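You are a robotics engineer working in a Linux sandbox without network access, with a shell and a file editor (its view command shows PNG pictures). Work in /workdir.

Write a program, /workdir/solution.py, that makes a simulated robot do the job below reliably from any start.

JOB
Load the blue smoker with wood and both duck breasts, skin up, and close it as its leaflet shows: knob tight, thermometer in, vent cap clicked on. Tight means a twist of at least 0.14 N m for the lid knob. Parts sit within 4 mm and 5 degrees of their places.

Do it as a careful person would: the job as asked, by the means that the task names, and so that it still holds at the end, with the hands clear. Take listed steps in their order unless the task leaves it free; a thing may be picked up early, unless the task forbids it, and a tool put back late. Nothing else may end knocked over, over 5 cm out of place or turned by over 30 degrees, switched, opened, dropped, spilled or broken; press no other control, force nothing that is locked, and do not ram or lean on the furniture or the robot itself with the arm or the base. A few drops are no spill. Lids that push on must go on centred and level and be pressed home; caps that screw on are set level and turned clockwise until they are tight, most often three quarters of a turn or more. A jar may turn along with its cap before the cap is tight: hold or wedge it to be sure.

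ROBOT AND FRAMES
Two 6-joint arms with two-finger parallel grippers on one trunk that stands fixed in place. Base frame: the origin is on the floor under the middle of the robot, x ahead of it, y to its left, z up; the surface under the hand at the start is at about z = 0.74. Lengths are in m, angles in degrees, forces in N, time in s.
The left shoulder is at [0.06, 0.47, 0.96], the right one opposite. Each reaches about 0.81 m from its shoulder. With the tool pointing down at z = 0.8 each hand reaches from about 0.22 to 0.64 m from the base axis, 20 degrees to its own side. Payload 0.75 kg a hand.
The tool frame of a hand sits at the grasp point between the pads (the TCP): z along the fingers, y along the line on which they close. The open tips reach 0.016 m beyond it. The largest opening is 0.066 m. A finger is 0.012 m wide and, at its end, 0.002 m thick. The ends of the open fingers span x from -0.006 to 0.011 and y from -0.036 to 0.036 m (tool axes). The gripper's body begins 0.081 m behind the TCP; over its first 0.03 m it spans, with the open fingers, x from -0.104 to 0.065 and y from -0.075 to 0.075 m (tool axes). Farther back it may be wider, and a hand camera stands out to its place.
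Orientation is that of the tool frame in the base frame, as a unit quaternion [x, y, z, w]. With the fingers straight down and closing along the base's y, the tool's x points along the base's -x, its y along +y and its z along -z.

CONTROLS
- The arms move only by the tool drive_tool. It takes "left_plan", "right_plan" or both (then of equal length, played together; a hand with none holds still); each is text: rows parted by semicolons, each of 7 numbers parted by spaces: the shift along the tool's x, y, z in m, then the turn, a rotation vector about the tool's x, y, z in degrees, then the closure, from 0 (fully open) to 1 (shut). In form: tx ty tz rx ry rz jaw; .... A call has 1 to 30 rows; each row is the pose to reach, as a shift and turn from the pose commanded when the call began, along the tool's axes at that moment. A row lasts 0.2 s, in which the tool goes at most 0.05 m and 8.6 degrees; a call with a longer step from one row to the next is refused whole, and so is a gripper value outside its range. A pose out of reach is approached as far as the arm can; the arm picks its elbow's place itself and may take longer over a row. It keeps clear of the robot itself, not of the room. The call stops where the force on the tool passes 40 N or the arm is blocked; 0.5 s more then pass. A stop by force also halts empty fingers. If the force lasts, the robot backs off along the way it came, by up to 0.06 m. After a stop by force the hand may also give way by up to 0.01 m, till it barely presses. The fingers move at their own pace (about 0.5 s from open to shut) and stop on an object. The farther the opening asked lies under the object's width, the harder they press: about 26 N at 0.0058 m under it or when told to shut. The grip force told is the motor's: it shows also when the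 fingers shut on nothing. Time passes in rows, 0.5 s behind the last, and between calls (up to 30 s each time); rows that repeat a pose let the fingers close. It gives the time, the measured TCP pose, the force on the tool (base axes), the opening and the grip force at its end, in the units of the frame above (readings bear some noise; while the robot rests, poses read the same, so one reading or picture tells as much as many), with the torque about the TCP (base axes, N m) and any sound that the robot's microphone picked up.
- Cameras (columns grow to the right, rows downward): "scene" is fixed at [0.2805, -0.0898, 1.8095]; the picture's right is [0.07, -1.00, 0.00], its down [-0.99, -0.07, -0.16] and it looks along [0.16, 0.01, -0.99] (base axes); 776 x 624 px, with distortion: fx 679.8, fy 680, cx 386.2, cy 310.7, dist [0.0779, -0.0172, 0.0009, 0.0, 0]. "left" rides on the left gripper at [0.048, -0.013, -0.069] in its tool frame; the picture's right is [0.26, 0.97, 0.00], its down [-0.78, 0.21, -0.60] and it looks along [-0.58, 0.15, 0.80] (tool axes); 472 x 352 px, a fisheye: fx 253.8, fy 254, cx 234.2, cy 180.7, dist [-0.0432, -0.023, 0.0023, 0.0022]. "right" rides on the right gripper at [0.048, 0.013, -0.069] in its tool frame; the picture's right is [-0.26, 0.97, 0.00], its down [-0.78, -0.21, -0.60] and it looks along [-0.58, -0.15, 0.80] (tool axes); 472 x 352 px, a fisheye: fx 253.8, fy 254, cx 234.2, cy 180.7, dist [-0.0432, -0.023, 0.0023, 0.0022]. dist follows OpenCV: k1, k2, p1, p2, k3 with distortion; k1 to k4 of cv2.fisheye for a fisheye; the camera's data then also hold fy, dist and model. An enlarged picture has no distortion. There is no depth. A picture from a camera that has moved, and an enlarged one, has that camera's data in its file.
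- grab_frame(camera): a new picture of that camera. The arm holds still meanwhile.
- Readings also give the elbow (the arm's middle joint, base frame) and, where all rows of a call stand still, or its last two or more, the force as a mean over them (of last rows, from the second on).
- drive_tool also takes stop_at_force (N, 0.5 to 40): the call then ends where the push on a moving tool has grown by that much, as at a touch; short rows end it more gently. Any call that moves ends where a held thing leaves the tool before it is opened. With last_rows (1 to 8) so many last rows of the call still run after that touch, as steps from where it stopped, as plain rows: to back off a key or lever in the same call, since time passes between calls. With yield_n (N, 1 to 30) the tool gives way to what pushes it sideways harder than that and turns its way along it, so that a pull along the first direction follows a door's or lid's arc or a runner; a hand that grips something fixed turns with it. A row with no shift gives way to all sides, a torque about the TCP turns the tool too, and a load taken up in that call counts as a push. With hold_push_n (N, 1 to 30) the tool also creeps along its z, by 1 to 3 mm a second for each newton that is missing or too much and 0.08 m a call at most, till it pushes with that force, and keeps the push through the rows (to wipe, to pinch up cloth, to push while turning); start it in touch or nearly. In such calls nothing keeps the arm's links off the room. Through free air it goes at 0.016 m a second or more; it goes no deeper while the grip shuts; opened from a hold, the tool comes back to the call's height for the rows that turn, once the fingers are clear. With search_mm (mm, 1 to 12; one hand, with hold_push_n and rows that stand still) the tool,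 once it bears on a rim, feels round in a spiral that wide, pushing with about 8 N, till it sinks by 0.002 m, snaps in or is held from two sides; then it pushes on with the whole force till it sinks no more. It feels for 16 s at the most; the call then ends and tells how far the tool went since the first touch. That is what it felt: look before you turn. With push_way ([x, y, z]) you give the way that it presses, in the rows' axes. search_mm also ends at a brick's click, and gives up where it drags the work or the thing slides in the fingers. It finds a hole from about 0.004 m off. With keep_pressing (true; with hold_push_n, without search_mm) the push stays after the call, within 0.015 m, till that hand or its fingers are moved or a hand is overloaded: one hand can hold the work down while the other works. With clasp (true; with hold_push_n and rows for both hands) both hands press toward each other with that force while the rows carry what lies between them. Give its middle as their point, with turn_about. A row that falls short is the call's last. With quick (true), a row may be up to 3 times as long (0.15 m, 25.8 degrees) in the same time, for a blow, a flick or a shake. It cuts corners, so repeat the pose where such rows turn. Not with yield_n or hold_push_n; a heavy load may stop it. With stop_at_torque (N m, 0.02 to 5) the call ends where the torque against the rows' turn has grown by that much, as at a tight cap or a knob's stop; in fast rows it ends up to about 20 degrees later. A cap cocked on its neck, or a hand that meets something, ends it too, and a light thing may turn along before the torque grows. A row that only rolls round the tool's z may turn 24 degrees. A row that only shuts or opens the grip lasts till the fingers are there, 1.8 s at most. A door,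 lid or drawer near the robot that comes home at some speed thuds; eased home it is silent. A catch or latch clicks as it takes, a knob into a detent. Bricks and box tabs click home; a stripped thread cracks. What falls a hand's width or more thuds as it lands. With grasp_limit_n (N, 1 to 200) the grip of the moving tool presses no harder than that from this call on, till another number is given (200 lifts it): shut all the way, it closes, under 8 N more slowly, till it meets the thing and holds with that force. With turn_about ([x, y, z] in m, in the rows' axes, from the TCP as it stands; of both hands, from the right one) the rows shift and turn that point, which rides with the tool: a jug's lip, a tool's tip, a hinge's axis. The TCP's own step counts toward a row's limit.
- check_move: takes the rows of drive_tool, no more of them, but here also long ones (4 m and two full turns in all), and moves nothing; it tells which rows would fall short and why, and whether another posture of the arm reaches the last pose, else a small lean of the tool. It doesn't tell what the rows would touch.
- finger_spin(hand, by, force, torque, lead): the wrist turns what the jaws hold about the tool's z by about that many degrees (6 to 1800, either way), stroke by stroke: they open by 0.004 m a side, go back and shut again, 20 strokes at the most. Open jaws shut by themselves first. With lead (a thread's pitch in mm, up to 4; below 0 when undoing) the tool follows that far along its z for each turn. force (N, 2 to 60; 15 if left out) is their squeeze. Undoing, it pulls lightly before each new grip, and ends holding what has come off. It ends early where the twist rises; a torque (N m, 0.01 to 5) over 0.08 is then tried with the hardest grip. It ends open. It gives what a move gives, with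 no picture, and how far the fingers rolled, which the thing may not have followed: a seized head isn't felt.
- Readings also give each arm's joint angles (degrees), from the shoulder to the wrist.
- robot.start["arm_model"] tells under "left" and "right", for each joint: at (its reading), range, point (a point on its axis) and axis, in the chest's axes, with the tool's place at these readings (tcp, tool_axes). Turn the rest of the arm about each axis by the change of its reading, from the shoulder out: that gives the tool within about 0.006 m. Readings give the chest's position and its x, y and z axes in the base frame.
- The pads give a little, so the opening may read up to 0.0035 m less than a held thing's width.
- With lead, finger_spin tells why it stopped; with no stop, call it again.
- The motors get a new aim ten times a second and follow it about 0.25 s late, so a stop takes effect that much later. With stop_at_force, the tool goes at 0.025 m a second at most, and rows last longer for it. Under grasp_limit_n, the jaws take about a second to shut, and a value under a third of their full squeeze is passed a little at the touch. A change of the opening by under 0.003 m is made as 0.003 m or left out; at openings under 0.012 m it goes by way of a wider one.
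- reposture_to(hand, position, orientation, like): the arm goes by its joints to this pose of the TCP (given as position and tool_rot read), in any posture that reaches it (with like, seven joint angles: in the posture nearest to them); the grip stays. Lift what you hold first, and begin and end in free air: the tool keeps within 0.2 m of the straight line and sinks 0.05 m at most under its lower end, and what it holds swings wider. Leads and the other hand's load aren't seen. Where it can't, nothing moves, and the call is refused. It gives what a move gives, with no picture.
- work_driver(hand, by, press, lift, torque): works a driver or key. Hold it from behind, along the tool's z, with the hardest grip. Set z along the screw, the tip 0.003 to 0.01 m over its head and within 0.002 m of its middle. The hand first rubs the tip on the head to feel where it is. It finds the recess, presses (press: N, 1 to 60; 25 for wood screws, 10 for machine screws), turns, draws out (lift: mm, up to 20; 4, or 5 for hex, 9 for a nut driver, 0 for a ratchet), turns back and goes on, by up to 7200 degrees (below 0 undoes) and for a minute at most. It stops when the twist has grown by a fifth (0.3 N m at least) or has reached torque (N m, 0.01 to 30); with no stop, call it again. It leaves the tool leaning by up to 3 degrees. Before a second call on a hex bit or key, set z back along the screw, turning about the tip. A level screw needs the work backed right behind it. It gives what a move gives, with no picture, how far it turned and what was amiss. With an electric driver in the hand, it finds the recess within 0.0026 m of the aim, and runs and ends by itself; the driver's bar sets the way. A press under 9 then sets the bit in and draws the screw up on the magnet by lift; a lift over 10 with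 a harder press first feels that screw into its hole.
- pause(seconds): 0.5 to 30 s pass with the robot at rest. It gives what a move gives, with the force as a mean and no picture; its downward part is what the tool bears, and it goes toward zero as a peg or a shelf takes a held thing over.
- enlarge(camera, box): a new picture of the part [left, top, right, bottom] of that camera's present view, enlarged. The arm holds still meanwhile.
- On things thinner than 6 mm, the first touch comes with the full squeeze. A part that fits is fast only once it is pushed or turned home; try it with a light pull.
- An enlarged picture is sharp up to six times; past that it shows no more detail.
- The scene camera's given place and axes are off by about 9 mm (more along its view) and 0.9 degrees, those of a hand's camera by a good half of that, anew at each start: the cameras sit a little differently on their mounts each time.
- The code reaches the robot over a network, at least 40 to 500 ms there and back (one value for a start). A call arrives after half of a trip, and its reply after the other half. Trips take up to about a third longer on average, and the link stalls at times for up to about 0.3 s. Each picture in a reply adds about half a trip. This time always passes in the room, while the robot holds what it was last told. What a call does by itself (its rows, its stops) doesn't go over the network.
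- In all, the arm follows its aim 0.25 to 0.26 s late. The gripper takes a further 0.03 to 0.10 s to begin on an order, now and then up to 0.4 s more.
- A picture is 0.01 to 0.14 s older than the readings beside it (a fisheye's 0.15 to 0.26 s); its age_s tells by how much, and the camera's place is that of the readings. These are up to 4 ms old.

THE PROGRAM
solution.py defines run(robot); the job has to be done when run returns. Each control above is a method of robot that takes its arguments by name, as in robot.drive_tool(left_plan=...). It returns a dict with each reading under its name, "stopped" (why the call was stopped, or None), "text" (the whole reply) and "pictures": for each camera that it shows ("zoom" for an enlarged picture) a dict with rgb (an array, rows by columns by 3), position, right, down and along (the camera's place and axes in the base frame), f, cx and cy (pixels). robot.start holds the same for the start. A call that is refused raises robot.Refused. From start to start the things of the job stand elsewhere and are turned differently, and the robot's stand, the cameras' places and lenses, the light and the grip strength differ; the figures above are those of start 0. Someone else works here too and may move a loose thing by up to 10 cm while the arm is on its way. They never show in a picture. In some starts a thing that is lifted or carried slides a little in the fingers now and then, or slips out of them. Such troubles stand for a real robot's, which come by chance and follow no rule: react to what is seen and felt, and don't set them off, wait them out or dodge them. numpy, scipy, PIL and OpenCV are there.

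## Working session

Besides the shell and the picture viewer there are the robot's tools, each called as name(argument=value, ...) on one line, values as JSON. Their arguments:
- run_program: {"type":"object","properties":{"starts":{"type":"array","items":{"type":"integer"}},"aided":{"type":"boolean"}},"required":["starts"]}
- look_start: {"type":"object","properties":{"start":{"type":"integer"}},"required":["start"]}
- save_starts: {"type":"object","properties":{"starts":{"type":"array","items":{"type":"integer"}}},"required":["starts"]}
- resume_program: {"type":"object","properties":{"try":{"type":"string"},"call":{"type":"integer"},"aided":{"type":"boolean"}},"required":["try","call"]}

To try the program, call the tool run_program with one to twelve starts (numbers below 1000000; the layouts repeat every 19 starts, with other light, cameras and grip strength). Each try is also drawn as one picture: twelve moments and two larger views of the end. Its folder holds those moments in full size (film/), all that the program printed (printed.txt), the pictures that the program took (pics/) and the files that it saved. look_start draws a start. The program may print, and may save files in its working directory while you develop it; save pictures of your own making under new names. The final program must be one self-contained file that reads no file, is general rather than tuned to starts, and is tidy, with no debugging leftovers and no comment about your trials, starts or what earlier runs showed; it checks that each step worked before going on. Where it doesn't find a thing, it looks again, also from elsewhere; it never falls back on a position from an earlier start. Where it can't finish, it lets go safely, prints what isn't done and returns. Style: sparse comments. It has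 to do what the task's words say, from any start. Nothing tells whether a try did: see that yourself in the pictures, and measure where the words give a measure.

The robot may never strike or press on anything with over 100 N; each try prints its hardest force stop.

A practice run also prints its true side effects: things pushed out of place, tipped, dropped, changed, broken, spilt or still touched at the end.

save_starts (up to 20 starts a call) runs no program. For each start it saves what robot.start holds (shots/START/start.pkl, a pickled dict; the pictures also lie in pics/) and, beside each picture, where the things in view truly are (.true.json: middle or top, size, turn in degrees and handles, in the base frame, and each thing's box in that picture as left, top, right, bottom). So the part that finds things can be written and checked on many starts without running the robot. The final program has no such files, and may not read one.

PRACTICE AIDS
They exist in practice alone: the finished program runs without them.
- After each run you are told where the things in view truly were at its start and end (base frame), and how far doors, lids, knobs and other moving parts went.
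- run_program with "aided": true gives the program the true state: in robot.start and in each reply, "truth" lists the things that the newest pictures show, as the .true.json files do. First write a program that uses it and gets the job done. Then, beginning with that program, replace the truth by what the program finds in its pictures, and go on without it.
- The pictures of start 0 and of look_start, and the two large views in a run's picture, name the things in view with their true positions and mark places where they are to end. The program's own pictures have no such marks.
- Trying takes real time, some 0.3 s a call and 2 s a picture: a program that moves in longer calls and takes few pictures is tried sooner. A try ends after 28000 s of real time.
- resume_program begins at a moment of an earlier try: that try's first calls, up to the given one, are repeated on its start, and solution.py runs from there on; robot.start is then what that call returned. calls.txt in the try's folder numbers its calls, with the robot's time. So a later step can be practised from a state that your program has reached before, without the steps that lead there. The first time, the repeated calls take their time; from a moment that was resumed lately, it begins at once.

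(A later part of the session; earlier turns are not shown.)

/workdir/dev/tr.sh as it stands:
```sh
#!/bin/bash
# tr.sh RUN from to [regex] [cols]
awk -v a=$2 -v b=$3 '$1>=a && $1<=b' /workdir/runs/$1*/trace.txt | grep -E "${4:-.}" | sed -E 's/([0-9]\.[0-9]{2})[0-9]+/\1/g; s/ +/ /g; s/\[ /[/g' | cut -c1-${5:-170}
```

```bash
cd /workdir/dev; ./tr.sh 054_start163 0 102 . 210 | head -230
```

```text
1 jump left [360. 200. 990.] q [-42. 9.6 91.1 0. 79.2 -42. ] miss [-0.1 -0.2 -0. 0. 0. 0.3] 
2 play left 3 dev [-0.2 0.1 0. -0.1 0.2 0. ] F [-0.7 0.3 5.4] w 66.0 {'grasp_limit_n': 200} 
3 fit left BAD 0.89 94 [4.8 -2.2 -4.6 0. 0. -0.4] sd [4. 4. 4. 0.4 0.4 0.4]
4 jump left [360. 200. 990.] q [-42. 9.6 91.1 0. 79.2 -102. ] miss [0. 0.1 -0.2 -0.2 0.3 -0.1] 
5 play left 3 dev [-0.1 0.3 0.6 -0. -0. 0.1] F [-3.8 2.5 0.7] w 66.0 {'grasp_limit_n': 200} 
6 fit left ok 0.9 94 [5.5 -0.7 3.1 -0.1 -0.2 0.5] sd [4. 4. 4. 0.4 0.4 0.4]
7 jump right [360. -200. 990.] q [42. 9.6 91.1 0. 79.2 42. ] miss [0.2 0.1 -0.2 -0.2 -0.1 0.1] 
8 play right 3 dev [0.2 2. -0.1 -0.1 0.1 0.4] F [11.5 10.8 3.1] w 66.0 {'grasp_limit_n': 200} 
9 fit right ok 0.96 102 [2.7 -2.4 -9.9 0.2 0. -0.3] sd [4. 4. 4. 0.4 0.4 0.4]
10 jump left [20. 200. 1030.] q [-98.4 -15.9 112.6 -0. 83.3 -8.4] miss [0.2 0.4 -0.2 0.1 0.2 0.1] 
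11 jump right [20. -200. 1030.] q [98.4 -15.9 112.6 -0. 83.3 8.4] miss [-0.3 0.2 -0.1 0.3 0.1 -0.4] 
12 SURVEY #1
12 FIND lid None [(0.69, array([576., 246.]), 0), (0.25, array([630., 182.]), 0), (0.22, array([634., 56.]), 0), (0.21, array([492., 234.]), 0)]
13 zoom #2
13 fit lid ok 0.86 185 [3. -1.5 -5. -0. 0.1 2.5] sd [9. 9.6 13.4 0.7 0.7 3.2]
13 as 0 [576. 246. 740.] None True 0.86 -> [580.1 245.4 740. ] 0
13 AUDIT lid vs world err [-14.9 0.4 -0. ] yaw -0.5 tilt est 0.0 true 0 
13 MERIT lid 0.66 0.33
13 FIND pan None [(0.64, array([586., 64.]), 0), (0.31, array([678., 56.]), 0), (0.23, array([528., -92.]), 0), (0.22, array([588., 174.]), 0)]
14 zoom #3
14 fit pan ok 0.76 260 [-6.8 -5.3 3.2 -0.3 0.1 -0.8] sd [8.2 8.2 2.6 0.3 0.3 3.2]
14 as 0 [586. 64. 740.] None True 0.76 -> [581.4 63.1 740. ] 0
14 AUDIT pan vs world err [-14.6 3.1 0. ] yaw -0.8 tilt est 0.0 true 0 
14 MERIT pan 0.53 0.33
14 FIND stand None [(0.59, array([414., -26.]), 0)]
15 zoom #4
15 fit stand ok 0.92 106 [-1.5 -1.1 -4.5 0. 0.1 -1.8] sd [5. 5. 4.2 0.3 0.3 5.1]
15 as 0 [414. -26. 740.] None True 0.92 -> [412.1 -28.2 740. ] 0
15 MERIT stand 0.67 0.33
15 FIND guard None [(0.75, array([562., -94.]), 0), (0.36, array([510., -240.]), 0), (0.31, array([420., 128.]), 0), (0.29, array([428., 214.]), 0)]
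16 zoom #5
16 fit guard ok 0.8 133 [-1.3 -3. -0.2 0.1 0.1 0.9] sd [7.7 7.7 2.2 0.2 0.2 3.3]
16 as 0 [562. -94. 740.] None True 0.8 -> [561.4 -97.8 740. ] 0
16 AUDIT guard vs world err [-14.6 2.2 0.5] yaw -0.1 tilt est 0.0 true 0 
16 MERIT guard 0.62 0.33
16 FIND grid None [(0.65, array([534., -260.]), 0), (0.38, array([506., -386.]), 0), (0.36, array([608., -284.]), 0), (0.36, array([414., -256.]), 0)]
17 zoom #6
17 fit grid ok 0.96 281 [1.5 -2. -4.7 0.2 -0. 1.4] sd [7.9 7.9 2.2 0.2 0.2 3.3]
17 fit grid ok 0.96 281 [13.5 -2.4 -4.7 0.2 -0. 1.4] sd [7.9 7.9 2.2 0.2 0.2 3.3]
17 fit grid ok 0.96 281 [-10.5 -1.6 -4.7 0.2 -0. 1.4] sd [7.9 7.9 2.2 0.2 0.2 3.3]
17 as 0 [534. -260. 740.] None True 0.96 -> [534.5 -265.6 739.9] 0
17 AUDIT grid vs world err [-14.5 -0.6 -0.1] yaw -0.6 tilt est 0.0 true 0 
17 MERIT grid 0.83 0.33
17 FIND board None [(0.67, array([402., 176.]), 0), (0.35, array([408., 302.]), 0), (0.34, array([396., 56.]), 0), (0.25, array([716., -522.]), 0)]
18 zoom #7
18 fit board ok 0.97 138 [-0.4 -1.9 -1.6 -0.1 -0.1 -1.7] sd [10. 10. 1.7 0.2 0.2 2.9]
18 as 0 [402. 176. 740.] None True 0.97 -> [400.6 174.7 739.9] 0
18 MERIT board 0.75 0.33
18 FIND knob None [(0.64, array([280., -324.]), 0), (0.25, array([432., -372.]), 0), (0.25, array([506., -374.]), 0), (0.22, array([394., 412.]), 0)]
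19 zoom #8
19 fit knob ok 0.69 42 [-0.5 -3.4 -2.8 0. -0. 1.1] sd [3.9 4.2 8.8 0.6 0.6 9. ]
19 as 0 [280. -324. 740.] None True 0.69 -> [279.5 -327. 740. ] 0
19 AUDIT knob vs world err [-16.5 -0. -0. ] yaw -74.9 tilt est 0.0 true 0 
19 MERIT knob 0.46 0.33
19 FIND block 1 None [(0.54, array([336., -240.]), 0), (0.47, array([264., 4.]), 0), (0.39, array([298., 52.]), 0), (0.3, array([476., -428.]), 0)]
20 zoom #9
20 fit block 1 ok 0.84 64 [-0.9 -2.2 -4.7 0.2 -0.2 1.6] sd [3.8 3.9 9.8 0.6 0.6 9.8]
20 fit block 1 ok 0.46 33 [-3.2 -3.6 -0.1 0.2 -0.1 2.1] sd [3.8 3.9 9.8 0.6 0.6 9.8]
20 as 0 [336. -240. 739.9] None True 0.84 -> [334.7 -242. 739.9] 0
20 AUDIT block 1 vs world err [-15.3 -0. 0.4] yaw -0.4 tilt est 0.0 true 0 
20 MERIT block 1 0.51 0.33
20 FIND block 2 None [(0.47, array([264., 2.]), 0), (0.39, array([298., 52.]), 0), (0.31, array([476., -430.]), 0), (0.3, array([434., -376.]), 0)]
21 zoom #10
21 fit block 2 ok 0.9 67 [-0.2 -1.6 1.4 -0.2 0.1 -4.1] sd [3.8 4. 9.8 0.6 0.6 9.8]
21 fit block 2 ok 0.57 41 [1.9 0.1 0.2 -0.1 0.2 -4.4] sd [3.8 4. 9.8 0.6 0.6 9.8]
21 as 0 [264. 2. 739.9] None True 0.9 -> [263.9 0.7 739.9] 0
21 AUDIT block 2 vs world err [-16.1 -0.3 0.4] yaw -0.1 tilt est 0.0 true 0 
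21 MERIT block 2 0.54 0.33
21 FIND block 3 None [(0.39, array([298., 52.]), 0), (0.31, array([476., -428.]), 0), (0.3, array([434., -376.]), 0), (0.27, array([544., -430.]), 0)]
22 zoom #11
22 fit block 3 ok 0.92 69 [-0.6 -2.4 2.4 -0.3 -0. -5. ] sd [3.8 4.2 9.8 0.6 0.6 9.8]
22 fit block 3 ok 0.57 41 [-2.6 -0.3 0.7 -0.2 -0. -5.7] sd [3.8 4.2 9.8 0.6 0.6 9.8]
22 as 0 [298. 52. 739.9] None True 0.92 -> [297.5 50.2 739.9] 0
22 AUDIT block 3 vs world err [-14.5 1.2 0.4] yaw -1.0 tilt est 0.0 true 0 
22 MERIT block 3 0.52 0.33
22 fit thermometer BAD 0.91 88 [0.1 0.3 1.9 -0.2 0.1 -0. ] sd [1.5 1.5 8.6 0.8 0.8 2.1]
22 fit cap BAD 0.98 50 [0.4 0.7 -1.9 -0. -0.1 0. ] sd [1.9 1.5 12.5 1. 1. 2.2]
22 FIND duck 1 on_board [(0.59, array([406., 248.]), 0), (0.58, array([396., 104.]), 0), (0.47, array([408., 214.]), 0), (0.44, array([404., 144.]), 0)]
23 zoom #12
23 fit duck 1 ok 0.71 62 [-0.2 0.2 -4.9 0.1 -0. 0.4] sd [5.9 6.6 8.3 0.6 0.6 4.3]
23 as 0 [406. 248. 747.9] None True 0.71 -> [405.2 246.4 747.9] 0
24 zoom #13
24 fit duck 1 BAD 0.18 11 [-2.1 -4.3 0.1 0. -0. -1. ] sd [5.9 6.5 8.3 0.6 0.6 4.3]
24 as 0 [408. 214. 747.9] None True 0.0 -> [408. 214. 747.9] 0
24 AUDIT duck 1 vs world err [-13.8 0.4 -0.1] yaw -0.6 tilt est 0.0 true 0 
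24 MERIT duck 1 0.56 0.33
24 FIND duck 2 on_board [(0.58, array([396., 104.]), 0), (0.42, array([404., 142.]), 0), (0.3, array([408., 178.]), 0), (0.21, array([404., 214.]), 0)]
25 zoom #14
25 fit duck 2 ok 0.68 60 [0.3 -0.6 -4.9 0.1 -0. -2.3] sd [5.9 6.2 8.3 0.6 0.6 4.3]
25 as 0 [396. 104. 748.] None True 0.68 -> [395.7 102.2 747.9] 0
26 zoom #15
26 fit duck 2 BAD 0.18 15 [-2.7 -6.8 -0.5 -0. 0. -0.7] sd [5.9 6.3 8.3 0.6 0.6 4.3]
26 as 0 [404. 142. 748.] None True 0.0 -> [404. 142. 748.] 0
26 AUDIT duck 2 vs world err [-15.3 0.2 -0.1] yaw -0.2 tilt est 0.0 true 0 
26 MERIT duck 2 0.52 0.33
26 STATE [('block', 'pan', 56, 3.3)]
26 GRASP stand right (0, 5, 8) [411.4 -31.8 740. ]
27 jump right [411.3 -35.9 915. ] q [49.9 42.3 53. 3.1 80.8 141.2] miss [-0. 0.2 -0.3 0.1 -0.2 0. ] 
28 play right 3 dev [0.1 0.7 0.3 -0. 0.2 -0.3] F [-15.9 -18.1 -3.2] w 66.0 {'grasp_limit_n': 200} 
29 look right #16 at [412.5 -34.1 914.8] q [49.9 42.6 52.5 3.3 80.7 141.3]
29 fit right ok 0.99 104 [-0.1 -0. 0.2 -0. 0.1 -0. ] sd [0.2 0.2 0.4 0.3 0.3 0.2]
29 fit pan ok 0.82 358 [15.6 0.2 3.1 3.1 1.1 -3.4] sd [24.9 25.6 27.8 3.3 3.3 2.9]
29 fit pan ok 0.91 98 [0.3 0.1 0.2 -0. 0.1 0.2] sd [1.8 1.6 2.4 0.4 0.4 0.4]
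29 fit guard ok 0.57 60 [0. 0.4 -0.6 0.1 -0. 0. ] sd [1.2 0.8 2.6 0.4 0.4 0.3]
29 fit grid ok 0.65 71 [-0.3 0.1 -0.2 0.1 0. -0. ] sd [1.2 0.8 1.8 0.4 0.4 0.3]
30 play right 9 dev [0.1 0.5 -0.4 -0.2 0.5 0.1] F [3.3 4.4 5.1] w 60.0 {} 
30 miss [0.5 0.8 0.1 0. -0. 0.2] q [0. 0.2 -0.3 -0. 0.1 -0.1] way [1 0 0 0 1 1]
31 look right #17 at [417.9 -37.2 829.2] q [47.9 47.8 59.5 6.2 67.1 141.2]
31 fit grid ok 0.9 83 [-1.2 -0.3 -0.1 0. -0. -0.1] sd [1.4 1.4 1.5 0.3 0.4 0.3]
31 fit thermometer ok 0.64 62 [-0.2 1.2 -0.2 -0.4 -0.1 0.1] sd [1.4 1.6 2.1 0.8 0.8 2.1]
31 fit cap ok 0.99 50 [-0.1 -0.1 -0.7 -0.1 0.1 -0. ] sd [1.3 1.5 2. 1. 1. 2.2]
31 fit stand ok 0.85 91 [-0. 0.8 0. -0.1 -0. -0.1] sd [0.7 0.8 1.2 0.3 0.4 0.6]
32 play right 6 dev [-0.3 0.6 -0.1 0.3 0.3 -0.5] F [1. 1.5 3.8] w 60.0 {} 
32 miss [0.2 -1.3 -2.2 -0.1 0.2 -0. ] q [-0.1 0.1 0.2 0.1 -0.1 -0.2] way [0 0 0 1 1 0]
33 look right #18 at [418.3 -38.4 793.9] q [47.9 50.7 61. 6.2 62.9 141.4]
33 fit thermometer ok 0.55 51 [-0.3 -0.2 -0.2 0. -0.2 0.1] sd [0.9 0.9 1.4 0.8 0.8 2.1]
33 fit grid ok 0.9 81 [-0.5 -0.2 0. 0. -0. -0.1] sd [0.8 1. 1.1 0.3 0.3 0.3]
33 fit cap ok 0.88 45 [-0.1 -0.2 -0.7 -0. 0.1 0.1] sd [0.7 1. 1.4 1. 1. 2.2]
33 fit stand ok 0.75 76 [-0.2 -0. -0.3 -0. -0. -0.2] sd [0.5 0.6 0.8 0.3 0.4 0.5]
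34 play right 5 dev [-0.1 0.5 -0.2 -0.1 0.5 0.2] F [5.5 5.6 3.3] w 60.0 {} 
34 miss [-0.3 0.1 1.1 -0.2 -0.1 -0.3] q [0.1 -0.1 -0. -0.3 0.2 0.6] way [0 0 0 1 1 0]
35 play right 5 dev [0.1 0.5 0.1 0. 0. -0.1] F [-5.7 -6.7 3.7] w 60.0 {} 
35 miss [-0.8 -0.2 -1.5 0.1 0.1 0.3] q [-0. -0. 0.4 0.2 -0.4 -0.4] way [1 0 0 0 1 1]
36 play right 3 dev [0.1 0.6 0.1 -0. 0.3 -0.1] F [-1.8 -2.8 4.7] w 60.0 {} 
36 miss [0.5 -0.9 -0.8 -0.2 -0. -0.1] q [-0.1 0.1 -0. -0.1 0. 0.1] way [1 0 0 1 1 0]
37 play right 3 dev [-0.1 2.8 0.2 -0.1 -0.2 0. ] F [12.5 14. -6.9] w 60.0 {} 
37 miss [0.2 0.5 2.6 0.2 -0.2 0.1] q [0. -0.3 0.1 -0. 0. -0.1] way [0 1 0 0 0 1]
38 play right 3 dev [-0.1 0.3 0.4 0.2 0. -0.3] F [-0.9 -2.3 5.2] w 60.0 {} 
38 miss [-0.1 0.7 1.3 0.3 -0.1 0.1] q [0. -0.2 0.2 0.1 -0.3 -0.2] way [0 0 0 1 1 0]
39 look right #19 at [417.4 -36.6 775.4] q [48.2 52.2 62. 6.2 59.8 141.5]
39 fit thermometer ok 0.65 54 [0.4 0. 1.2 0. 0.2 -0. ] sd [0.8 0.8 1.2 0.7 0.8 2.1]
39 fit cap ok 0.92 43 [0.2 -0.2 0.4 0.2 0.2 -0. ] sd [0.6 1. 1.2 1. 1. 2.2]
39 fit grid ok 0.81 68 [0. -0.1 0.2 -0. 0. -0. ] sd [0.7 1. 1. 0.2 0.3 0.2]
39 fit stand ok 0.68 60 [0.2 0.4 0.5 -0. 0. -0. ] sd [0.4 0.5 0.7 0.3 0.4 0.4]
39 fit stand ok 0.78 73 [0.4 0.4 0.7 -0.1 0.1 0.4] sd [4.5 4.5 2.1 0.6 0.6 4. ]
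39 AUDIT stand vs world err [-8.4 -0.3 -0.1] yaw 0.3 tilt est 0.0 true 0 
39 grasp miss [-0.9 0.4 0. 0.5 -0.4 -0.3]
40 play right 5 dev [-0.1 0.3 0.4 0.1 0. -0.3] F [-10.8 -12.1 4.7] w 43.2 {'grasp_limit_n': 200} 
41 play right 8 dev [-0.1 3.3 0.5 -0.1 0.2 0. ] F [-1.1 -2.8 -9.2] w 43.2 {} 
41 miss [0.1 -0.2 -1. -0.3 0.1 -0.1] q [0. 0.3 -0.4 -0.2 0.4 0.2] way [0 1 1 1 0 0]
42 look right #20 at [417.8 -36.2 794.9] q [48.2 50.4 61.2 5.8 62.6 141.9]
42 fit stand ok 0.79 56 [0.1 0.1 0.3 0.3 0.2 -0.3] sd [1.1 1.3 1.4 2.1 1.6 1.5]
42 fit block 3 ok 0.8 60 [-0.6 0.6 0.8 0. 0.4 -0. ] sd [2.4 2.2 1.9 0.8 0.8 1.2]
42 fit block 2 ok 0.72 58 [-0.1 0. -0.6 0.1 0.1 0.1] sd [1.8 0.7 1.7 0.7 0.8 1.1]
42 fit block 1 ok 0.76 62 [0.7 -0.3 0. -0.1 0.1 0. ] sd [2. 2.4 2.1 0.7 0.7 1.1]
43 play right 4 dev [-0.1 3.1 0.9 0. -0.2 -0.1] F [-0.7 -1.3 -9.4] w 43.2 {} 
43 miss [-0.5 -0.4 -0.3 -0. 0. -0. ] q [0. -0.1 0.2 0. -0.1 0. ] way [0 1 1 1 0 0]
44 play right 30 dev [0.2 1.8 -0.3 -0. 0.2 0.5] F [12.1 2.5 -6.9] w 43.2 {} 
45 play right 2 dev [0.2 1.6 -0.2 0. 0.2 0.4] F [9.2 2.3 -6.6] w 43.2 {} 
45 miss [0.3 0.8 -0.5 0.1 0.1 -0.3] q [0.1 0.2 -0.1 0.1 -0. 0.4] way [1 1 0 0 1 1]
46 play right 5 dev [-0.1 -0. 0.1 0.4 0.1 -0.5] F [3.1 0.9 5.4] w 43.2 {} 
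46 miss [-0.3 -0.4 0.7 0.2 -0.2 0.1] q [-0.2 -0.3 0.2 0.4 -0.1 -0.7] way [1 0 0 0 1 1]
47 look right #21 at [334.4 -414. 796.3] q [6.6 9.7 136.9 12.6 30.6 91. ]
47 fit stand ok 0.74 56 [-0.2 -0.2 -0.2 -0.2 -0.1 0.1] sd [0.7 0.6 0.8 0.9 1. 0.5]
47 fit knob ok 0.88 34 [3.7 0.7 -0. 0.1 -0.1 -0.1] sd [7.1 2.8 2.9 0.7 0.9 4.8]
47 AUDIT stand vs world err [-7.4 -1.8 -0.5] yaw 0.4 tilt est 0.1 true 1 
48 play right 4 dev [-0.1 0.2 0. -0.2 0.6 -0.2] F [-2. -0.4 4. ] w 43.2 {} 
48 miss [-1.8 -0.1 -0.7 -0.1 0.5 0.3] q [0.1 0.1 -0. -0.2 0.4 -0. ] way [0 0 0 0 1 0]
48 lowered to 17.1 rest 16.7 [2.3 0. 0.4 0. -0.3 -0.3]
49 play right 4 dev [-0.1 0.1 0.1 0.1 0.4 -0.3] F [0.2 0.7 4.7] w 43.2 {} 
49 miss [-1.3 -0. -0.5 0. 0.3 0.2] q [-0. 0.1 0.1 0.1 0.2 -0.3] way [0 0 0 0 1 1]
49 lowered to 12.2 rest 11.9 [1.6 -0.3 0.3 -0. -0.1 -0.2]
50 play right 3 dev [-0.1 0.1 0.1 0.2 0.5 -0.5] F [-2.5 0.6 4.2] w 43.2 {} 
50 miss [-1.4 0. -0.4 0.1 0.3 0.4] q [-0. 0.1 0. 0.1 0.3 -0.5] way [0 0 0 0 1 1]
50 lowered to 7.3 rest 7.2 [1.8 -0.3 0.1 -0.1 -0.2 -0.4]
51 play right 3 dev [-0.1 0.2 0.1 0.2 0.5 -0.4] F [-2.2 0.4 4.8] w 43.2 {} 
51 miss [-1.4 0.2 -0.5 0.1 0.4 0.2] q [-0. 0.1 -0. 0.2 0.3 -0.4] way [0 0 0 0 1 1]
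51 lowered to 2.4 rest 2.1 [1.7 -0.5 0.3 -0.1 -0.3 -0.2]
52 play right 3 dev [-0.1 -0.3 0.1 0.2 0.7 -0.4] F [-3.1 -1.6 13.4] w 43.2 {} 
52 miss [-0.9 0.5 1.7 0.1 0.2 0.3] q [0. -0.3 0. 0.1 0.6 -0.4] way [0 0 0 0 1 1]
52 lowered to -2.5 rest -0.6 [1.1 -0.8 -1.9 -0.2 -0.2 -0.4]
53 play right 3 dev [-0. 0.8 0.2 0.1 0.1 -0.2] F [6.6 0.4 2.3] w 43.2 {} 
54 play right 3 dev [0.1 0.8 0.2 -0.5 0. 0.6] F [3.1 -0.3 -2.3] w 51.2 {'grasp_limit_n': 200} 
55 play right 10 dev [0.2 1.6 0.7 -0.3 -0.3 0.5] F [-2.5 -0.3 -9.7] w 51.2 {} 
55 miss [-1.8 -0.7 -1.4 -0.3 0.3 -0.3] q [0.1 0.1 0.2 -0.5 -0. 0.8] way [0 1 1 1 0 0]
56 look right #22 at [332.1 -413.8 821.7] q [7.1 5.1 135.8 10.7 36.8 94. ]
56 fit thermometer ok 0.83 80 [0.3 -0.1 -1.5 -0. 0.1 -0. ] sd [5.5 4. 2.5 0.8 1. 2.9]
56 fit cap ok 0.99 50 [-0.3 -0.1 -0.7 -0. 0.1 -0.2] sd [1.7 1.1 2.1 1.1 1.1 3. ]
56 fit knob ok 0.88 33 [-0. 0.4 -0.1 0. -0. 0.2] sd [1.4 1.1 1.8 0.7 0.8 4.5]
56 fit stand ok 0.72 84 [-0.2 0.2 0.1 0. 0. 0.2] sd [0.7 0.7 1.1 0.5 0.6 1. ]
56 fit stand ok 0.72 84 [-0.3 0.2 -0. 0. 0. 0.2] sd [4.6 4.6 2.3 0.7 0.8 4.2]
56 AUDIT stand vs world err [-7.8 -1.2 -0. ] yaw 0.3 tilt est 0.0 true 0 
57 play right 9 dev [-0.1 1.4 0.7 0. 0. -0.1] F [-1.5 -0.4 -8.9] w 51.2 {} 
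57 miss [-0.3 -1.3 0.4 0. 0.2 -0.3] q [-0.3 -0. -0.1 0. 0.3 0. ] way [0 1 1 1 0 0]
58 jump right [20. -200. 1030.] q [97.3 -15.7 112.6 2.9 81.7 10.4] miss [-0.3 0.3 -0.1 0. 0.1 -0.1] 
59 SURVEY #23
59 fit lid BAD 0.77 168 [0.1 0.5 0.2 -0. 0. 0. ] sd [0.6 0.7 1.7 0.2 0.2 0.2]
59 fit pan BAD 0.64 215 [0.1 0.1 -1.1 0. -0. 0. ] sd [0.6 0.5 1.7 0.2 0.2 0.1]
59 fit stand BAD 0.86 99 [-0.8 0.3 -0.5 -0. -0.1 -0.1] sd [1. 1.3 4.1 0.3 0.3 0.6]
59 fit guard BAD 0.53 94 [-0.1 -0.3 0.9 0. -0. 0. ] sd [0.6 0.4 1.9 0.2 0.2 0.2]
60 zoom #24
60 fit guard ok 0.78 132 [-0.4 -0.1 1.4 0. 0. 0. ] sd [0.6 0.4 1.9 0.2 0.2 0.2]
60 fit grid BAD 0.86 260 [0. 0. 0.1 -0. -0. 0. ] sd [0.6 0.4 1.9 0.2 0.2 0.2]
60 fit board BAD 0.98 140 [-0.2 0.1 0.3 0. 0. -0. ] sd [0.4 0.6 1.4 0.2 0.2 0.1]
60 fit knob BAD 0.97 60 [-0.1 0.4 1.2 -0.1 -0. -0.1] sd [0.4 1.6 8.7 0.6 0.6 4.3]
60 fit block 1 BAD 0.89 71 [0. -0.1 -2. -0.1 -0.1 -0. ] sd [0.6 1. 9.8 0.6 0.6 1. ]
60 fit block 2 BAD 0.8 60 [-0.1 0.2 0.3 -0.2 -0. -0. ] sd [0.4 1.4 9.8 0.6 0.6 1. ]
60 fit block 3 BAD 0.76 58 [-0.1 0.1 0.7 -0.2 -0. 0. ] sd [0.4 1.8 9.8 0.6 0.6 1. ]
60 fit thermometer BAD 0.92 88 [-0.2 0.2 -1.1 -0.2 -0.1 0. ] sd [1.1 2.3 8.7 0.7 0.7 2.1]
60 fit cap BAD 0.99 50 [-0.4 -0.4 -2.6 -0.1 -0. -0.1] sd [1.2 3.7 12.5 1. 1. 2.2]
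60 fit duck 1 BAD 0.88 79 [-0.6 -0.2 1.4 0. -0. -0.1] sd [1.4 3.3 8.3 0.6 0.6 0.8]
60 fit duck 2 BAD 0.88 79 [-0.5 -0.2 2.5 0. -0. -0.1] sd [1.4 2.2 8.3 0.6 0.6 0.8]
60 STATE [('block', 'pan', 56, 3.3)]
60 GRASP block 1 right (-3, 0, 8) [343.1 -243.3 739.9]
61 jump right [345.7 -243.9 915. ] q [37.2 7.4 109.4 2.9 61.6 51.7] miss [0.1 -0.1 -0. -0.1 -0.1 0.1] 
62 play right 3 dev [0.1 0.2 0.7 -0. -0. 0.2] F [-5. -4.5 0.4] w 66.0 {'grasp_limit_n': 200} 
63 look right #25 at [347.3 -243.4 915.3] q [37.2 7.4 109.4 2.7 61.3 52.2]
63 fit right ok 0.98 103 [0. 0. -0. 0. -0. 0.] sd [0.2 0.2 0.3 0.2 0.2 0.2]
63 fit grid ok 0.74 213 [2.1 -2.4 1. -0.2 -0.2 -0.1] sd [3. 3.2 2.5 0.6 0.6 0.4]
63 fit stand ok 0.74 85 [-0.5 0.6 -0.4 0. -0.1 0.1] sd [1.3 1.5 1.9 0.5 0.4 0.6]
63 fit block 1 ok 0.72 58 [-0.1 -0. -0.7 -0. -0.1 -0. ] sd [0.9 0.9 2.6 0.7 0.7 1. ]
64 play right 10 dev [-0. 0.2 0.1 0.3 -0.2 -0.4] F [-0.4 0.3 4. ] w 43.0 {} 
64 miss [0.9 -0. -0.3 0.3 -0.2 0.4] q [-0.2 -0. 0.1 0.2 -0.5 -0.7] way [1 0 0 1 1 1]
65 look right #26 at [346.9 -244.1 814.1] q [37. 18.7 116.3 2.7 43.1 51.3]
65 fit grid ok 0.75 145 [0.3 -0.5 -0.6 0.1 0.2 -0. ] sd [1.3 1.6 1.5 0.4 0.3 0.3]
65 fit stand ok 0.71 65 [-0.8 0.4 0.4 -0.1 0. -0.1] sd [0.9 1.2 1.3 0.4 0.4 0.5]
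65 fit knob ok 0.87 59 [0. -0.7 -0.3 0.2 0. 0.1] sd [0.6 1.2 1.5 0.6 0.6 4.3]
65 fit block 1 ok 0.84 69 [-0.1 -0. -0.5 -0. -0. -0.1] sd [0.8 0.8 1.6 0.7 0.7 1.1]
65 fit block 1 BAD 0.35 26 [1.1 -0.1 0.5 0.1 0.2 -0.1] sd [0.8 0.8 1.6 0.7 0.7 1.1]
66 play right 5 dev [-0.1 0.2 0. -0.2 0. -0.4] F [2.5 0.3 5.2] w 43.0 {} 
66 miss [0.6 0.4 0.1 0.1 -0.2 0. ] q [-0. -0. -0. -0. -0.2 -0. ] way [0 0 0 0 1 0]
67 look right #27 at [346.7 -243.8 781.5] q [37.1 23.4 116.8 2.8 38.1 51.8]
67 fit grid ok 0.69 134 [0.9 0.7 0.9 0.1 0. 0.1] sd [0.8 0.9 1. 0.3 0.2 0.2]
67 fit stand ok 0.66 46 [0.2 -0.1 -0. -0. 0. -0. ] sd [0.7 1.1 1. 0.4 0.3 0.4]
67 fit knob ok 0.89 64 [0.2 -0.8 -0.6 0.3 0.1 0.1] sd [0.5 1.1 1.2 0.6 0.6 4.1]
67 fit block 1 ok 0.75 61 [0.1 -0.3 -0.4 -0. -0. -0.3] sd [0.8 0.7 1.3 0.7 0.6 1. ]
67 fit block 1 BAD 0.05 4 [-0. -0.1 0. 0. 0. -0. ] sd [0.8 0.7 1.3 0.7 0.6 1. ]
68 play right 6 dev [0.1 0. 0.2 0.1 -0.1 -0.2] F [2.9 3.4 4.2] w 43.0 {} 
68 miss [-0.3 0.6 0.8 0.3 -0.1 0.1] q [0. -0.2 0.2 0.2 -0.2 -0.2] way [1 0 0 0 1 1]
69 play right 5 dev [-0.1 0.3 0.2 0.1 0.2 0. ] F [-0.4 -1.5 4.4] w 43.0 {} 
```

View /workdir/runs/054_start163/film.png

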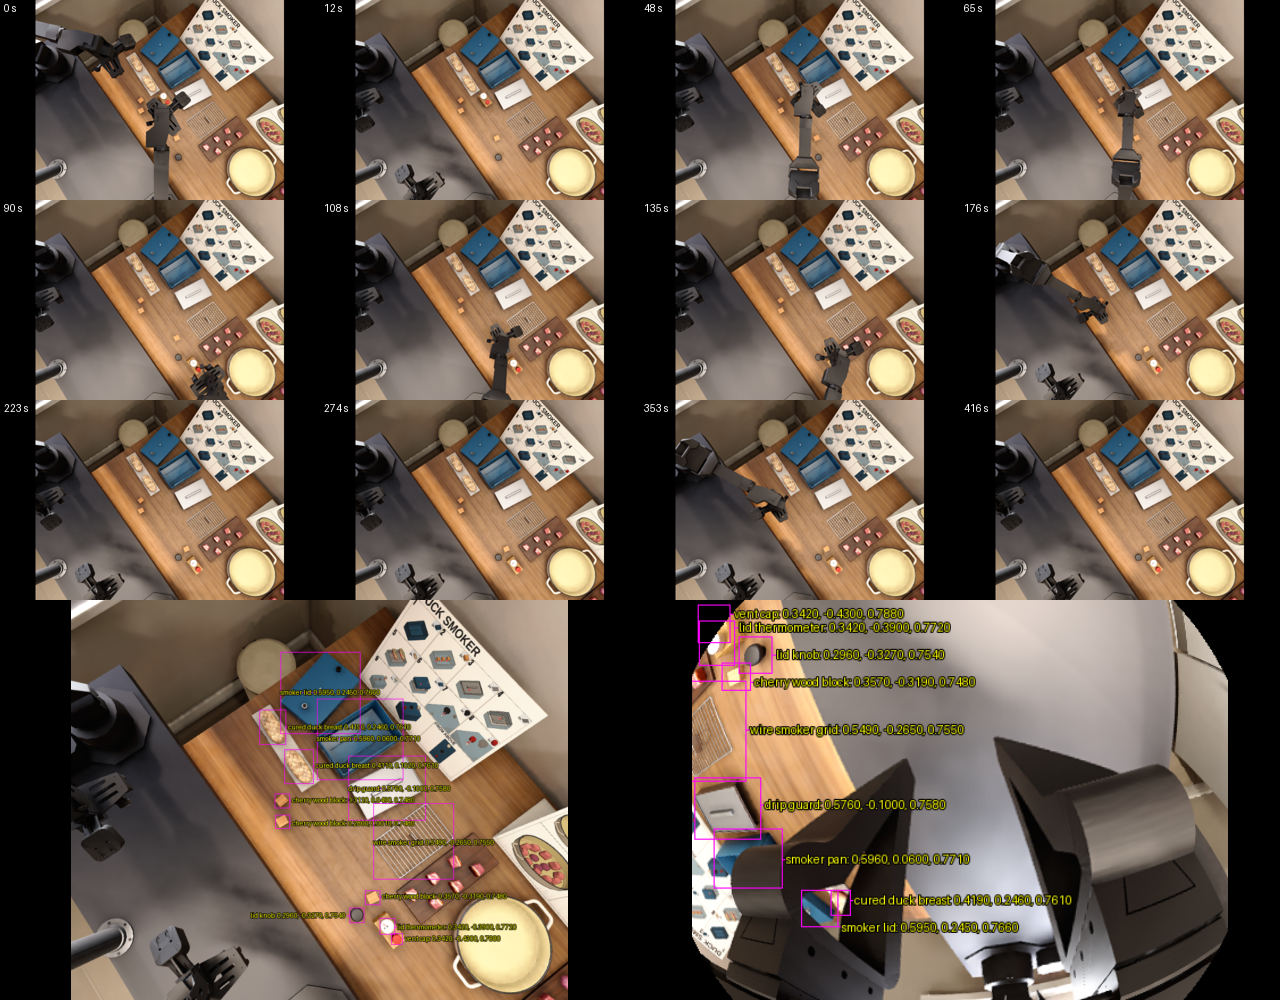

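```bash
cd /workdir/dev; ./tr.sh 054_start163 89 125 . 200 | grep -v BAD | head -130; ./tr.sh 054_start163 0 200 "fit left" 200
```

```text
89 zoom #33
89 fit guard ok 0.78 132 [-0.4 -0.1 1.4 0. 0. 0. ] sd [0.6 0.3 1.8 0.2 0.2 0.1]
89 STATE [('block', 'pan', 56, 3.3)]
89 GRASP block 2 left (-3, 0, 8) [272.8 -0.4 739.8]
90 jump left [270.1 -0.1 915. ] q [-65.9 34.9 66.1 -0. 79. 121.1] miss [-0. 0.1 -0.3 0. -0.1 -0. ] 
91 play left 3 dev [-0.1 0.5 0.3 0.1 0.3 -0.3] F [-8.7 18.6 -2.9] w 66.0 {'grasp_limit_n': 200} 
92 look left #34 at [270.9 -2. 915.4] q [-65.9 35.1 65.7 -0. 78.9 121.1]
92 fit left ok 0.65 67 [-0.2 0.1 -0.1 -0.1 0. 0.1] sd [0.2 0.2 0.5 0.3 0.3 0.2]
92 fit block 2 ok 0.8 116 [-2.1 13.3 -9.2 1.2 1.9 5.2] sd [22.4 22. 17.6 3.4 3.1 3. ]
92 fit block 2 ok 0.81 61 [1. 0.1 -0. 0. 0.1 0. ] sd [1.7 1.5 3.5 0.8 1.1 0.7]
92 fit block 3 ok 0.75 57 [-0.2 0. -0.1 0. -0. 0.3] sd [1.1 1. 3.3 0.8 1.1 1.3]
92 fit knob ok 0.88 63 [1.5 -1. -0.2 0. 0.1 0.3] sd [3.1 2.7 3.5 0.7 1. 3.2]
93 play left 10 dev [-0.1 0.3 0. 0. 0.2 0.2] F [0.2 -3.2 5.4] w 43.0 {} 
93 miss [-0. -0.2 -0.1 -0.2 0.1 0.2] q [0. -0. 0.1 -0.1 -0.2 -0.1] way [0 0 0 1 1 1]
94 look left #35 at [269.8 -0.1 814.2] q [-64.5 42.3 74.8 -1.4 64.7 117.5]
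94 fit block 3 ok 0.92 70 [2.7 -2.3 0.5 0.1 0.8 0.2] sd [1.7 1.6 2.1 0.7 1. 1. ]
94 fit block 2 ok 0.89 68 [0.4 -0.2 0.2 0.1 0. -0. ] sd [0.8 0.7 1.7 0.7 0.8 0.9]
95 play left 5 dev [-0.1 0.4 0.7 -0.1 0.3 -0. ] F [-8.3 16.2 5.5] w 43.0 {} 
95 miss [-0.8 -0.2 -0.4 -0. 0.2 -0.2] q [-0. 0. 0. -0.2 -0. 0.3] way [0 0 1 1 1 0]
96 look left #36 at [270. -0.4 780.9] q [-64. 46.5 73.6 -2.2 62.2 118.7]
96 fit block 3 ok 0.9 69 [0.3 -0.4 0. 0.1 0. 0. ] sd [0.7 0.9 1.5 0.7 0.8 0.9]
96 fit block 2 ok 0.83 65 [-0. -0.3 -0.2 0.1 0.2 -0. ] sd [0.8 0.7 1.3 0.7 0.7 0.9]
97 play left 6 dev [-0.1 0.3 0.7 -0.3 0.4 0.4] F [-7.6 14.1 4.7] w 43.0 {} 
97 miss [0.1 0.2 0.4 0. 0.1 -0.1] q [0.1 -0. -0. -0.1 0.1 0.2] way [0 0 1 0 1 1]
98 play left 5 dev [0.2 -0.2 0.6 -0.2 0.8 0. ] F [-6.3 15.8 11.1] w 43.7 {} 
98 miss [0.6 -0.5 5. -0.1 -0. 0.3] q [0.1 -0.5 -0.1 -0. 0.5 -0.3] way [1 0 1 0 1 1]
98 !!! the fingers meet something beside the block 
99 play left 14 dev [-0.1 2.5 1. 0.1 -0.3 -0.2] F [0. 1.3 -7.1] w 43.0 {} 
99 miss [-1.2 0.1 1.2 -0. -0.3 0.1] q [-0.2 -0.3 0.3 0.3 -0.1 -0.4] way [1 1 1 0 0 1]
100 jump left [20. 200. 1030.] q [-96.5 -15.1 112.5 -2. 84.7 -11.2] miss [0.1 0.5 -0.2 -0.1 0.2 0.1] 
101 SURVEY #37
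102 zoom #38
102 fit guard ok 0.77 132 [-0.3 -0.1 1.3 0. 0. 0. ] sd [0.6 0.3 1.8 0.2 0.2 0.1]
102 STATE [('block', 'pan', 56, 3.3)]
102 GRASP block 2 left (87, 0, 8) [273.5 -0.8 739.8]
103 jump left [273.2 -3.4 915. ] q [-63.8 36.8 64.2 -2.1 81.2 28.5] miss [0. -0.3 0.4 0.1 -0.3 0.2] 
104 play left 3 dev [-0.1 0.4 0.7 -0.1 0. -0. ] F [-9.4 18.5 -2.7] w 66.0 {'grasp_limit_n': 200} 
105 look left #39 at [274.5 -4.3 914.9] q [-63.7 36.9 64.1 -2. 80.9 28.8]
105 fit left ok 0.75 81 [0. 0. -0.1 0. -0. 0. ] sd [0.2 0.2 0.4 0.3 0.2 0.2]
105 fit pan ok 0.9 103 [1.3 1.2 2.1 0.2 -0.3 -0. ] sd [3.9 4.3 4.4 0.7 0.8 0.4]
105 fit block 3 ok 0.73 57 [3. -1.5 -1.6 -0.2 0.5 0.1] sd [1.7 1.3 2.7 0.8 0.8 0.8]
106 play left 10 dev [-0.2 0.3 0.2 0.4 0.1 -0.2] F [0.1 -1.7 4.3] w 46.0 {} 
106 miss [-0.3 0.5 -0.8 0.1 -0.2 -0.3] q [-0.1 -0. 0.3 0.2 -0.2 0.2] way [0 0 0 1 1 0]
107 look left #40 at [273.1 -3. 813.4] q [-63.4 44.2 71.1 -2.1 67. 29.2]
107 fit block 3 ok 0.85 68 [1.4 -1.1 -0.1 0.3 0.4 -0. ] sd [1.1 1.2 1.8 0.8 0.7 0.8]
107 fit stand ok 0.72 30 [-0.9 -0.2 -0.3 0. -0. -0.1] sd [2. 1.9 3.5 0.5 0.4 0.4]
107 fit knob ok 0.72 55 [-0.1 -0.9 -0.5 0.1 -0. -0. ] sd [0.7 3.2 1.5 0.6 0.6 3.2]
107 fit block 2 ok 0.9 70 [0.1 -0.5 -0.3 0.1 0. -0. ] sd [0.7 0.8 1.6 0.7 0.7 0.9]
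108 play left 5 dev [-0.1 0.3 0.9 0.1 -0. 0.1] F [-8.7 16.3 3.8] w 46.0 {} 
108 miss [0.4 -0. -0.6 -0.2 -0. -0.3] q [0.1 -0. 0.2 -0.1 -0.3 0.4] way [0 0 1 1 1 0]
109 look left #41 at [274. -3.8 780.7] q [-63.2 48. 70.7 -2.4 63.7 29.7]
109 fit block 3 ok 0.89 59 [0.3 -0.2 0.2 0.1 0.1 -0. ] sd [0.7 0.6 1.4 0.7 0.7 0.8]
109 fit knob ok 0.8 28 [-0.1 -0.1 0.2 -0. -0. -0. ] sd [0.9 3.2 1.3 0.6 0.6 3.2]
109 fit block 1 ok 0.87 32 [0.3 -0.2 0.6 -0. -0. 0.1] sd [1.2 3.5 1.5 0.7 0.7 1.2]
109 fit block 2 ok 0.92 70 [-0.1 -0.5 -0.2 0.1 -0. 0. ] sd [0.6 0.8 1.3 0.6 0.7 0.9]
110 play left 6 dev [0.2 0.5 0.5 -0.2 0.4 0.6] F [-7.1 16.1 4.2] w 46.0 {} 
110 miss [0.6 -0.2 -0.2 0.1 0.1 -0.2] q [0.1 0.2 -0.3 -0.1 0.2 0.3] way [1 0 1 0 1 1]
111 play left 4 dev [0.1 0. 0.2 0.2 0.6 0.2] F [-10.5 22.2 9.7] w 46.4 {} 
111 miss [1.5 -0.9 4.7 -0.1 -0.4 -0. ] q [-0. -0.4 -0.2 0.4 0.4 -0.2] way [1 0 1 0 1 1]
111 !!! the fingers meet something beside the block 
112 play left 14 dev [-0.1 2.8 0.8 0.1 -0.4 -0.3] F [1. -3.8 -6.7] w 46.0 {} 
112 miss [-1.5 -0.9 0.1 -0.1 -0.1 -0.1] q [-0.2 -0.1 0.1 0. -0.2 -0.1] way [1 1 1 0 0 0]
113 jump left [20. 200. 1030.] q [-95.3 -14.5 112.1 -2.4 84.9 -10.1] miss [0.2 0.4 -0.2 -0.1 -0. 0.1] 
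114 SURVEY #42
115 zoom #43
115 fit guard ok 0.77 132 [-0.3 -0.1 1.2 0. 0. 0. ] sd [0.6 0.3 1.8 0.2 0.2 0.1]
115 STATE [('block', 'pan', 56, 3.3)]
115 GRASP block 2 left (177, 0, 8) [274. -1.4 739.8]
116 jump left [276.7 -1.8 915. ] q [-62.6 36.6 64.5 -2.3 81.2 -60.2] miss [0. -0.1 0.2 0.2 -0. 0.1] 
117 play left 3 dev [-0.1 0.4 0.7 0. -0. -0.1] F [-10.3 17.8 -2.2] w 66.0 {'grasp_limit_n': 200} 
118 look left #44 at [278.5 -2.6 914.9] q [-62.5 36.7 64.4 -2.2 80.9 -60.6]
118 fit left ok 0.9 94 [0. -0. -0. 0. 0. 0.1] sd [0.2 0.2 0.3 0.2 0.2 0.2]
118 fit board ok 0.87 70 [1.7 -0.6 0.2 -0.1 -0.2 0. ] sd [2.5 2.4 2.4 0.5 0.5 0.3]
118 fit pan ok 0.79 242 [-0. 0.4 -4.1 0.2 0.7 -0.1] sd [1.1 1. 2. 0.3 0.4 0.2]
118 fit guard ok 0.61 97 [0. 0.2 0.6 -0.1 -0. -0. ] sd [1.1 0.6 1. 0.3 0.2 0.2]
119 play left 10 dev [0. 0.3 -0.1 0.2 0.1 -0.1] F [1.7 -5.1 5.3] w 43.0 {} 
119 miss [2. -0.5 0.6 -0.3 -0.2 -0.1] q [0.1 -0. -0. 0.1 -0.3 0.2] way [0 0 0 1 1 0]
120 look left #45 at [278.9 -2.2 814.8] q [-62. 43.9 71.4 -2.7 66.8 -59.2]
120 fit board ok 0.89 47 [0.9 0.2 1.3 0.2 -0. -0.1] sd [1.1 1.1 1.3 0.3 0.3 0.2]
120 fit guard ok 0.64 69 [-0.2 0.2 -0.1 -0. -0.1 -0. ] sd [1.2 0.8 1.3 0.3 0.3 0.2]
120 fit block 2 ok 0.92 70 [-1.8 0.1 -0.1 0. -0.2 0.3] sd [1.1 0.9 1.6 0.7 0.7 1. ]
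120 fit block 2 ok 0.57 40 [-0.4 -1.7 0.2 0.3 0. 0.2] sd [1.1 0.9 1.6 0.7 0.7 1. ]
121 play left 6 dev [0.2 0.3 0.2 -0.2 -0.1 0.3] F [2.9 -4.2 4.2] w 43.0 {} 
121 miss [0.7 0.9 -1.2 -0. -0. 0.1] q [0.1 -0. 0.3 -0. -0.3 0. ] way [1 0 0 0 1 1]
122 look left #46 at [277. -1. 780.1] q [-62.3 47. 72.7 -2.5 62.8 -59.8]
122 fit guard ok 0.77 52 [-0. -0. 0. -0. -0. -0.] sd [1. 0.9 1. 0.2 0.2 0.2]
122 fit block 2 ok 0.82 62 [-0.3 0.2 0.3 -0.1 -0.1 -0.1] sd [0.9 0.7 1.3 0.7 0.7 1. ]
122 fit block 2 ok 0.53 38 [-1.8 -1. -0.8 0.2 -0.6 0.3] sd [0.9 0.7 1.3 0.7 0.7 1. ]
123 play left 6 dev [0.1 0.4 0.7 0.1 0.3 -0.1] F [-6.9 15.1 5. ] w 43.0 {} 
123 miss [-0.4 0.9 -0.9 0.3 -0.1 -0.3] q [-0.1 0.1 0. 0.3 0.1 0.1] way [1 0 1 0 1 0]
124 play left 3 dev [-0.1 0.5 0.5 0. 0.3 0.3] F [-2.2 1.6 3. ] w 43.0 {} 
124 miss [-0.5 -1.1 0.2 -0.1 0.1 0. ] q [-0.1 0.1 -0.2 -0.1 0.1 -0. ] way [0 0 1 1 1 1]
125 play left 3 dev [-0.2 0.5 0.5 -0.2 -0. -0.1] F [-4.3 7.4 2.6] w 43.0 {} 
125 miss [-0.9 0.3 -0.2 0.2 0.1 0.3] q [-0.1 0. -0. -0.1 0.2 -0.3] way [0 0 1 0 0 1]
3 fit left BAD 0.89 94 [4.8 -2.2 -4.6 0. 0. -0.4] sd [4. 4. 4. 0.4 0.4 0.4]
6 fit left ok 0.9 94 [5.5 -0.7 3.1 -0.1 -0.2 0.5] sd [4. 4. 4. 0.4 0.4 0.4]
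92 fit left ok 0.65 67 [-0.2 0.1 -0.1 -0.1 0. 0.1] sd [0.2 0.2 0.5 0.3 0.3 0.2]
105 fit left ok 0.75 81 [0. 0. -0.1 0. -0. 0. ] sd [0.2 0.2 0.4 0.3 0.2 0.2]
118 fit left ok 0.9 94 [0. -0. -0. 0. 0. 0.1] sd [0.2 0.2 0.3 0.2 0.2 0.2]
136 fit left ok 0.78 81 [0. 0.1 -0. 0. 0. -0. ] sd [0.2 0.2 0.3 0.2 0.2 0.1]
150 fit left ok 0.61 65 [-0. 0.1 0. -0. 0. 0. ] sd [0.2 0.2 0.2 0.2 0.2 0.2]
164 fit left ok 0.77 80 [0. 0. -0. 0. -0. -0.] sd [0.2 0.2 0.2 0.2 0.2 0.2]
```

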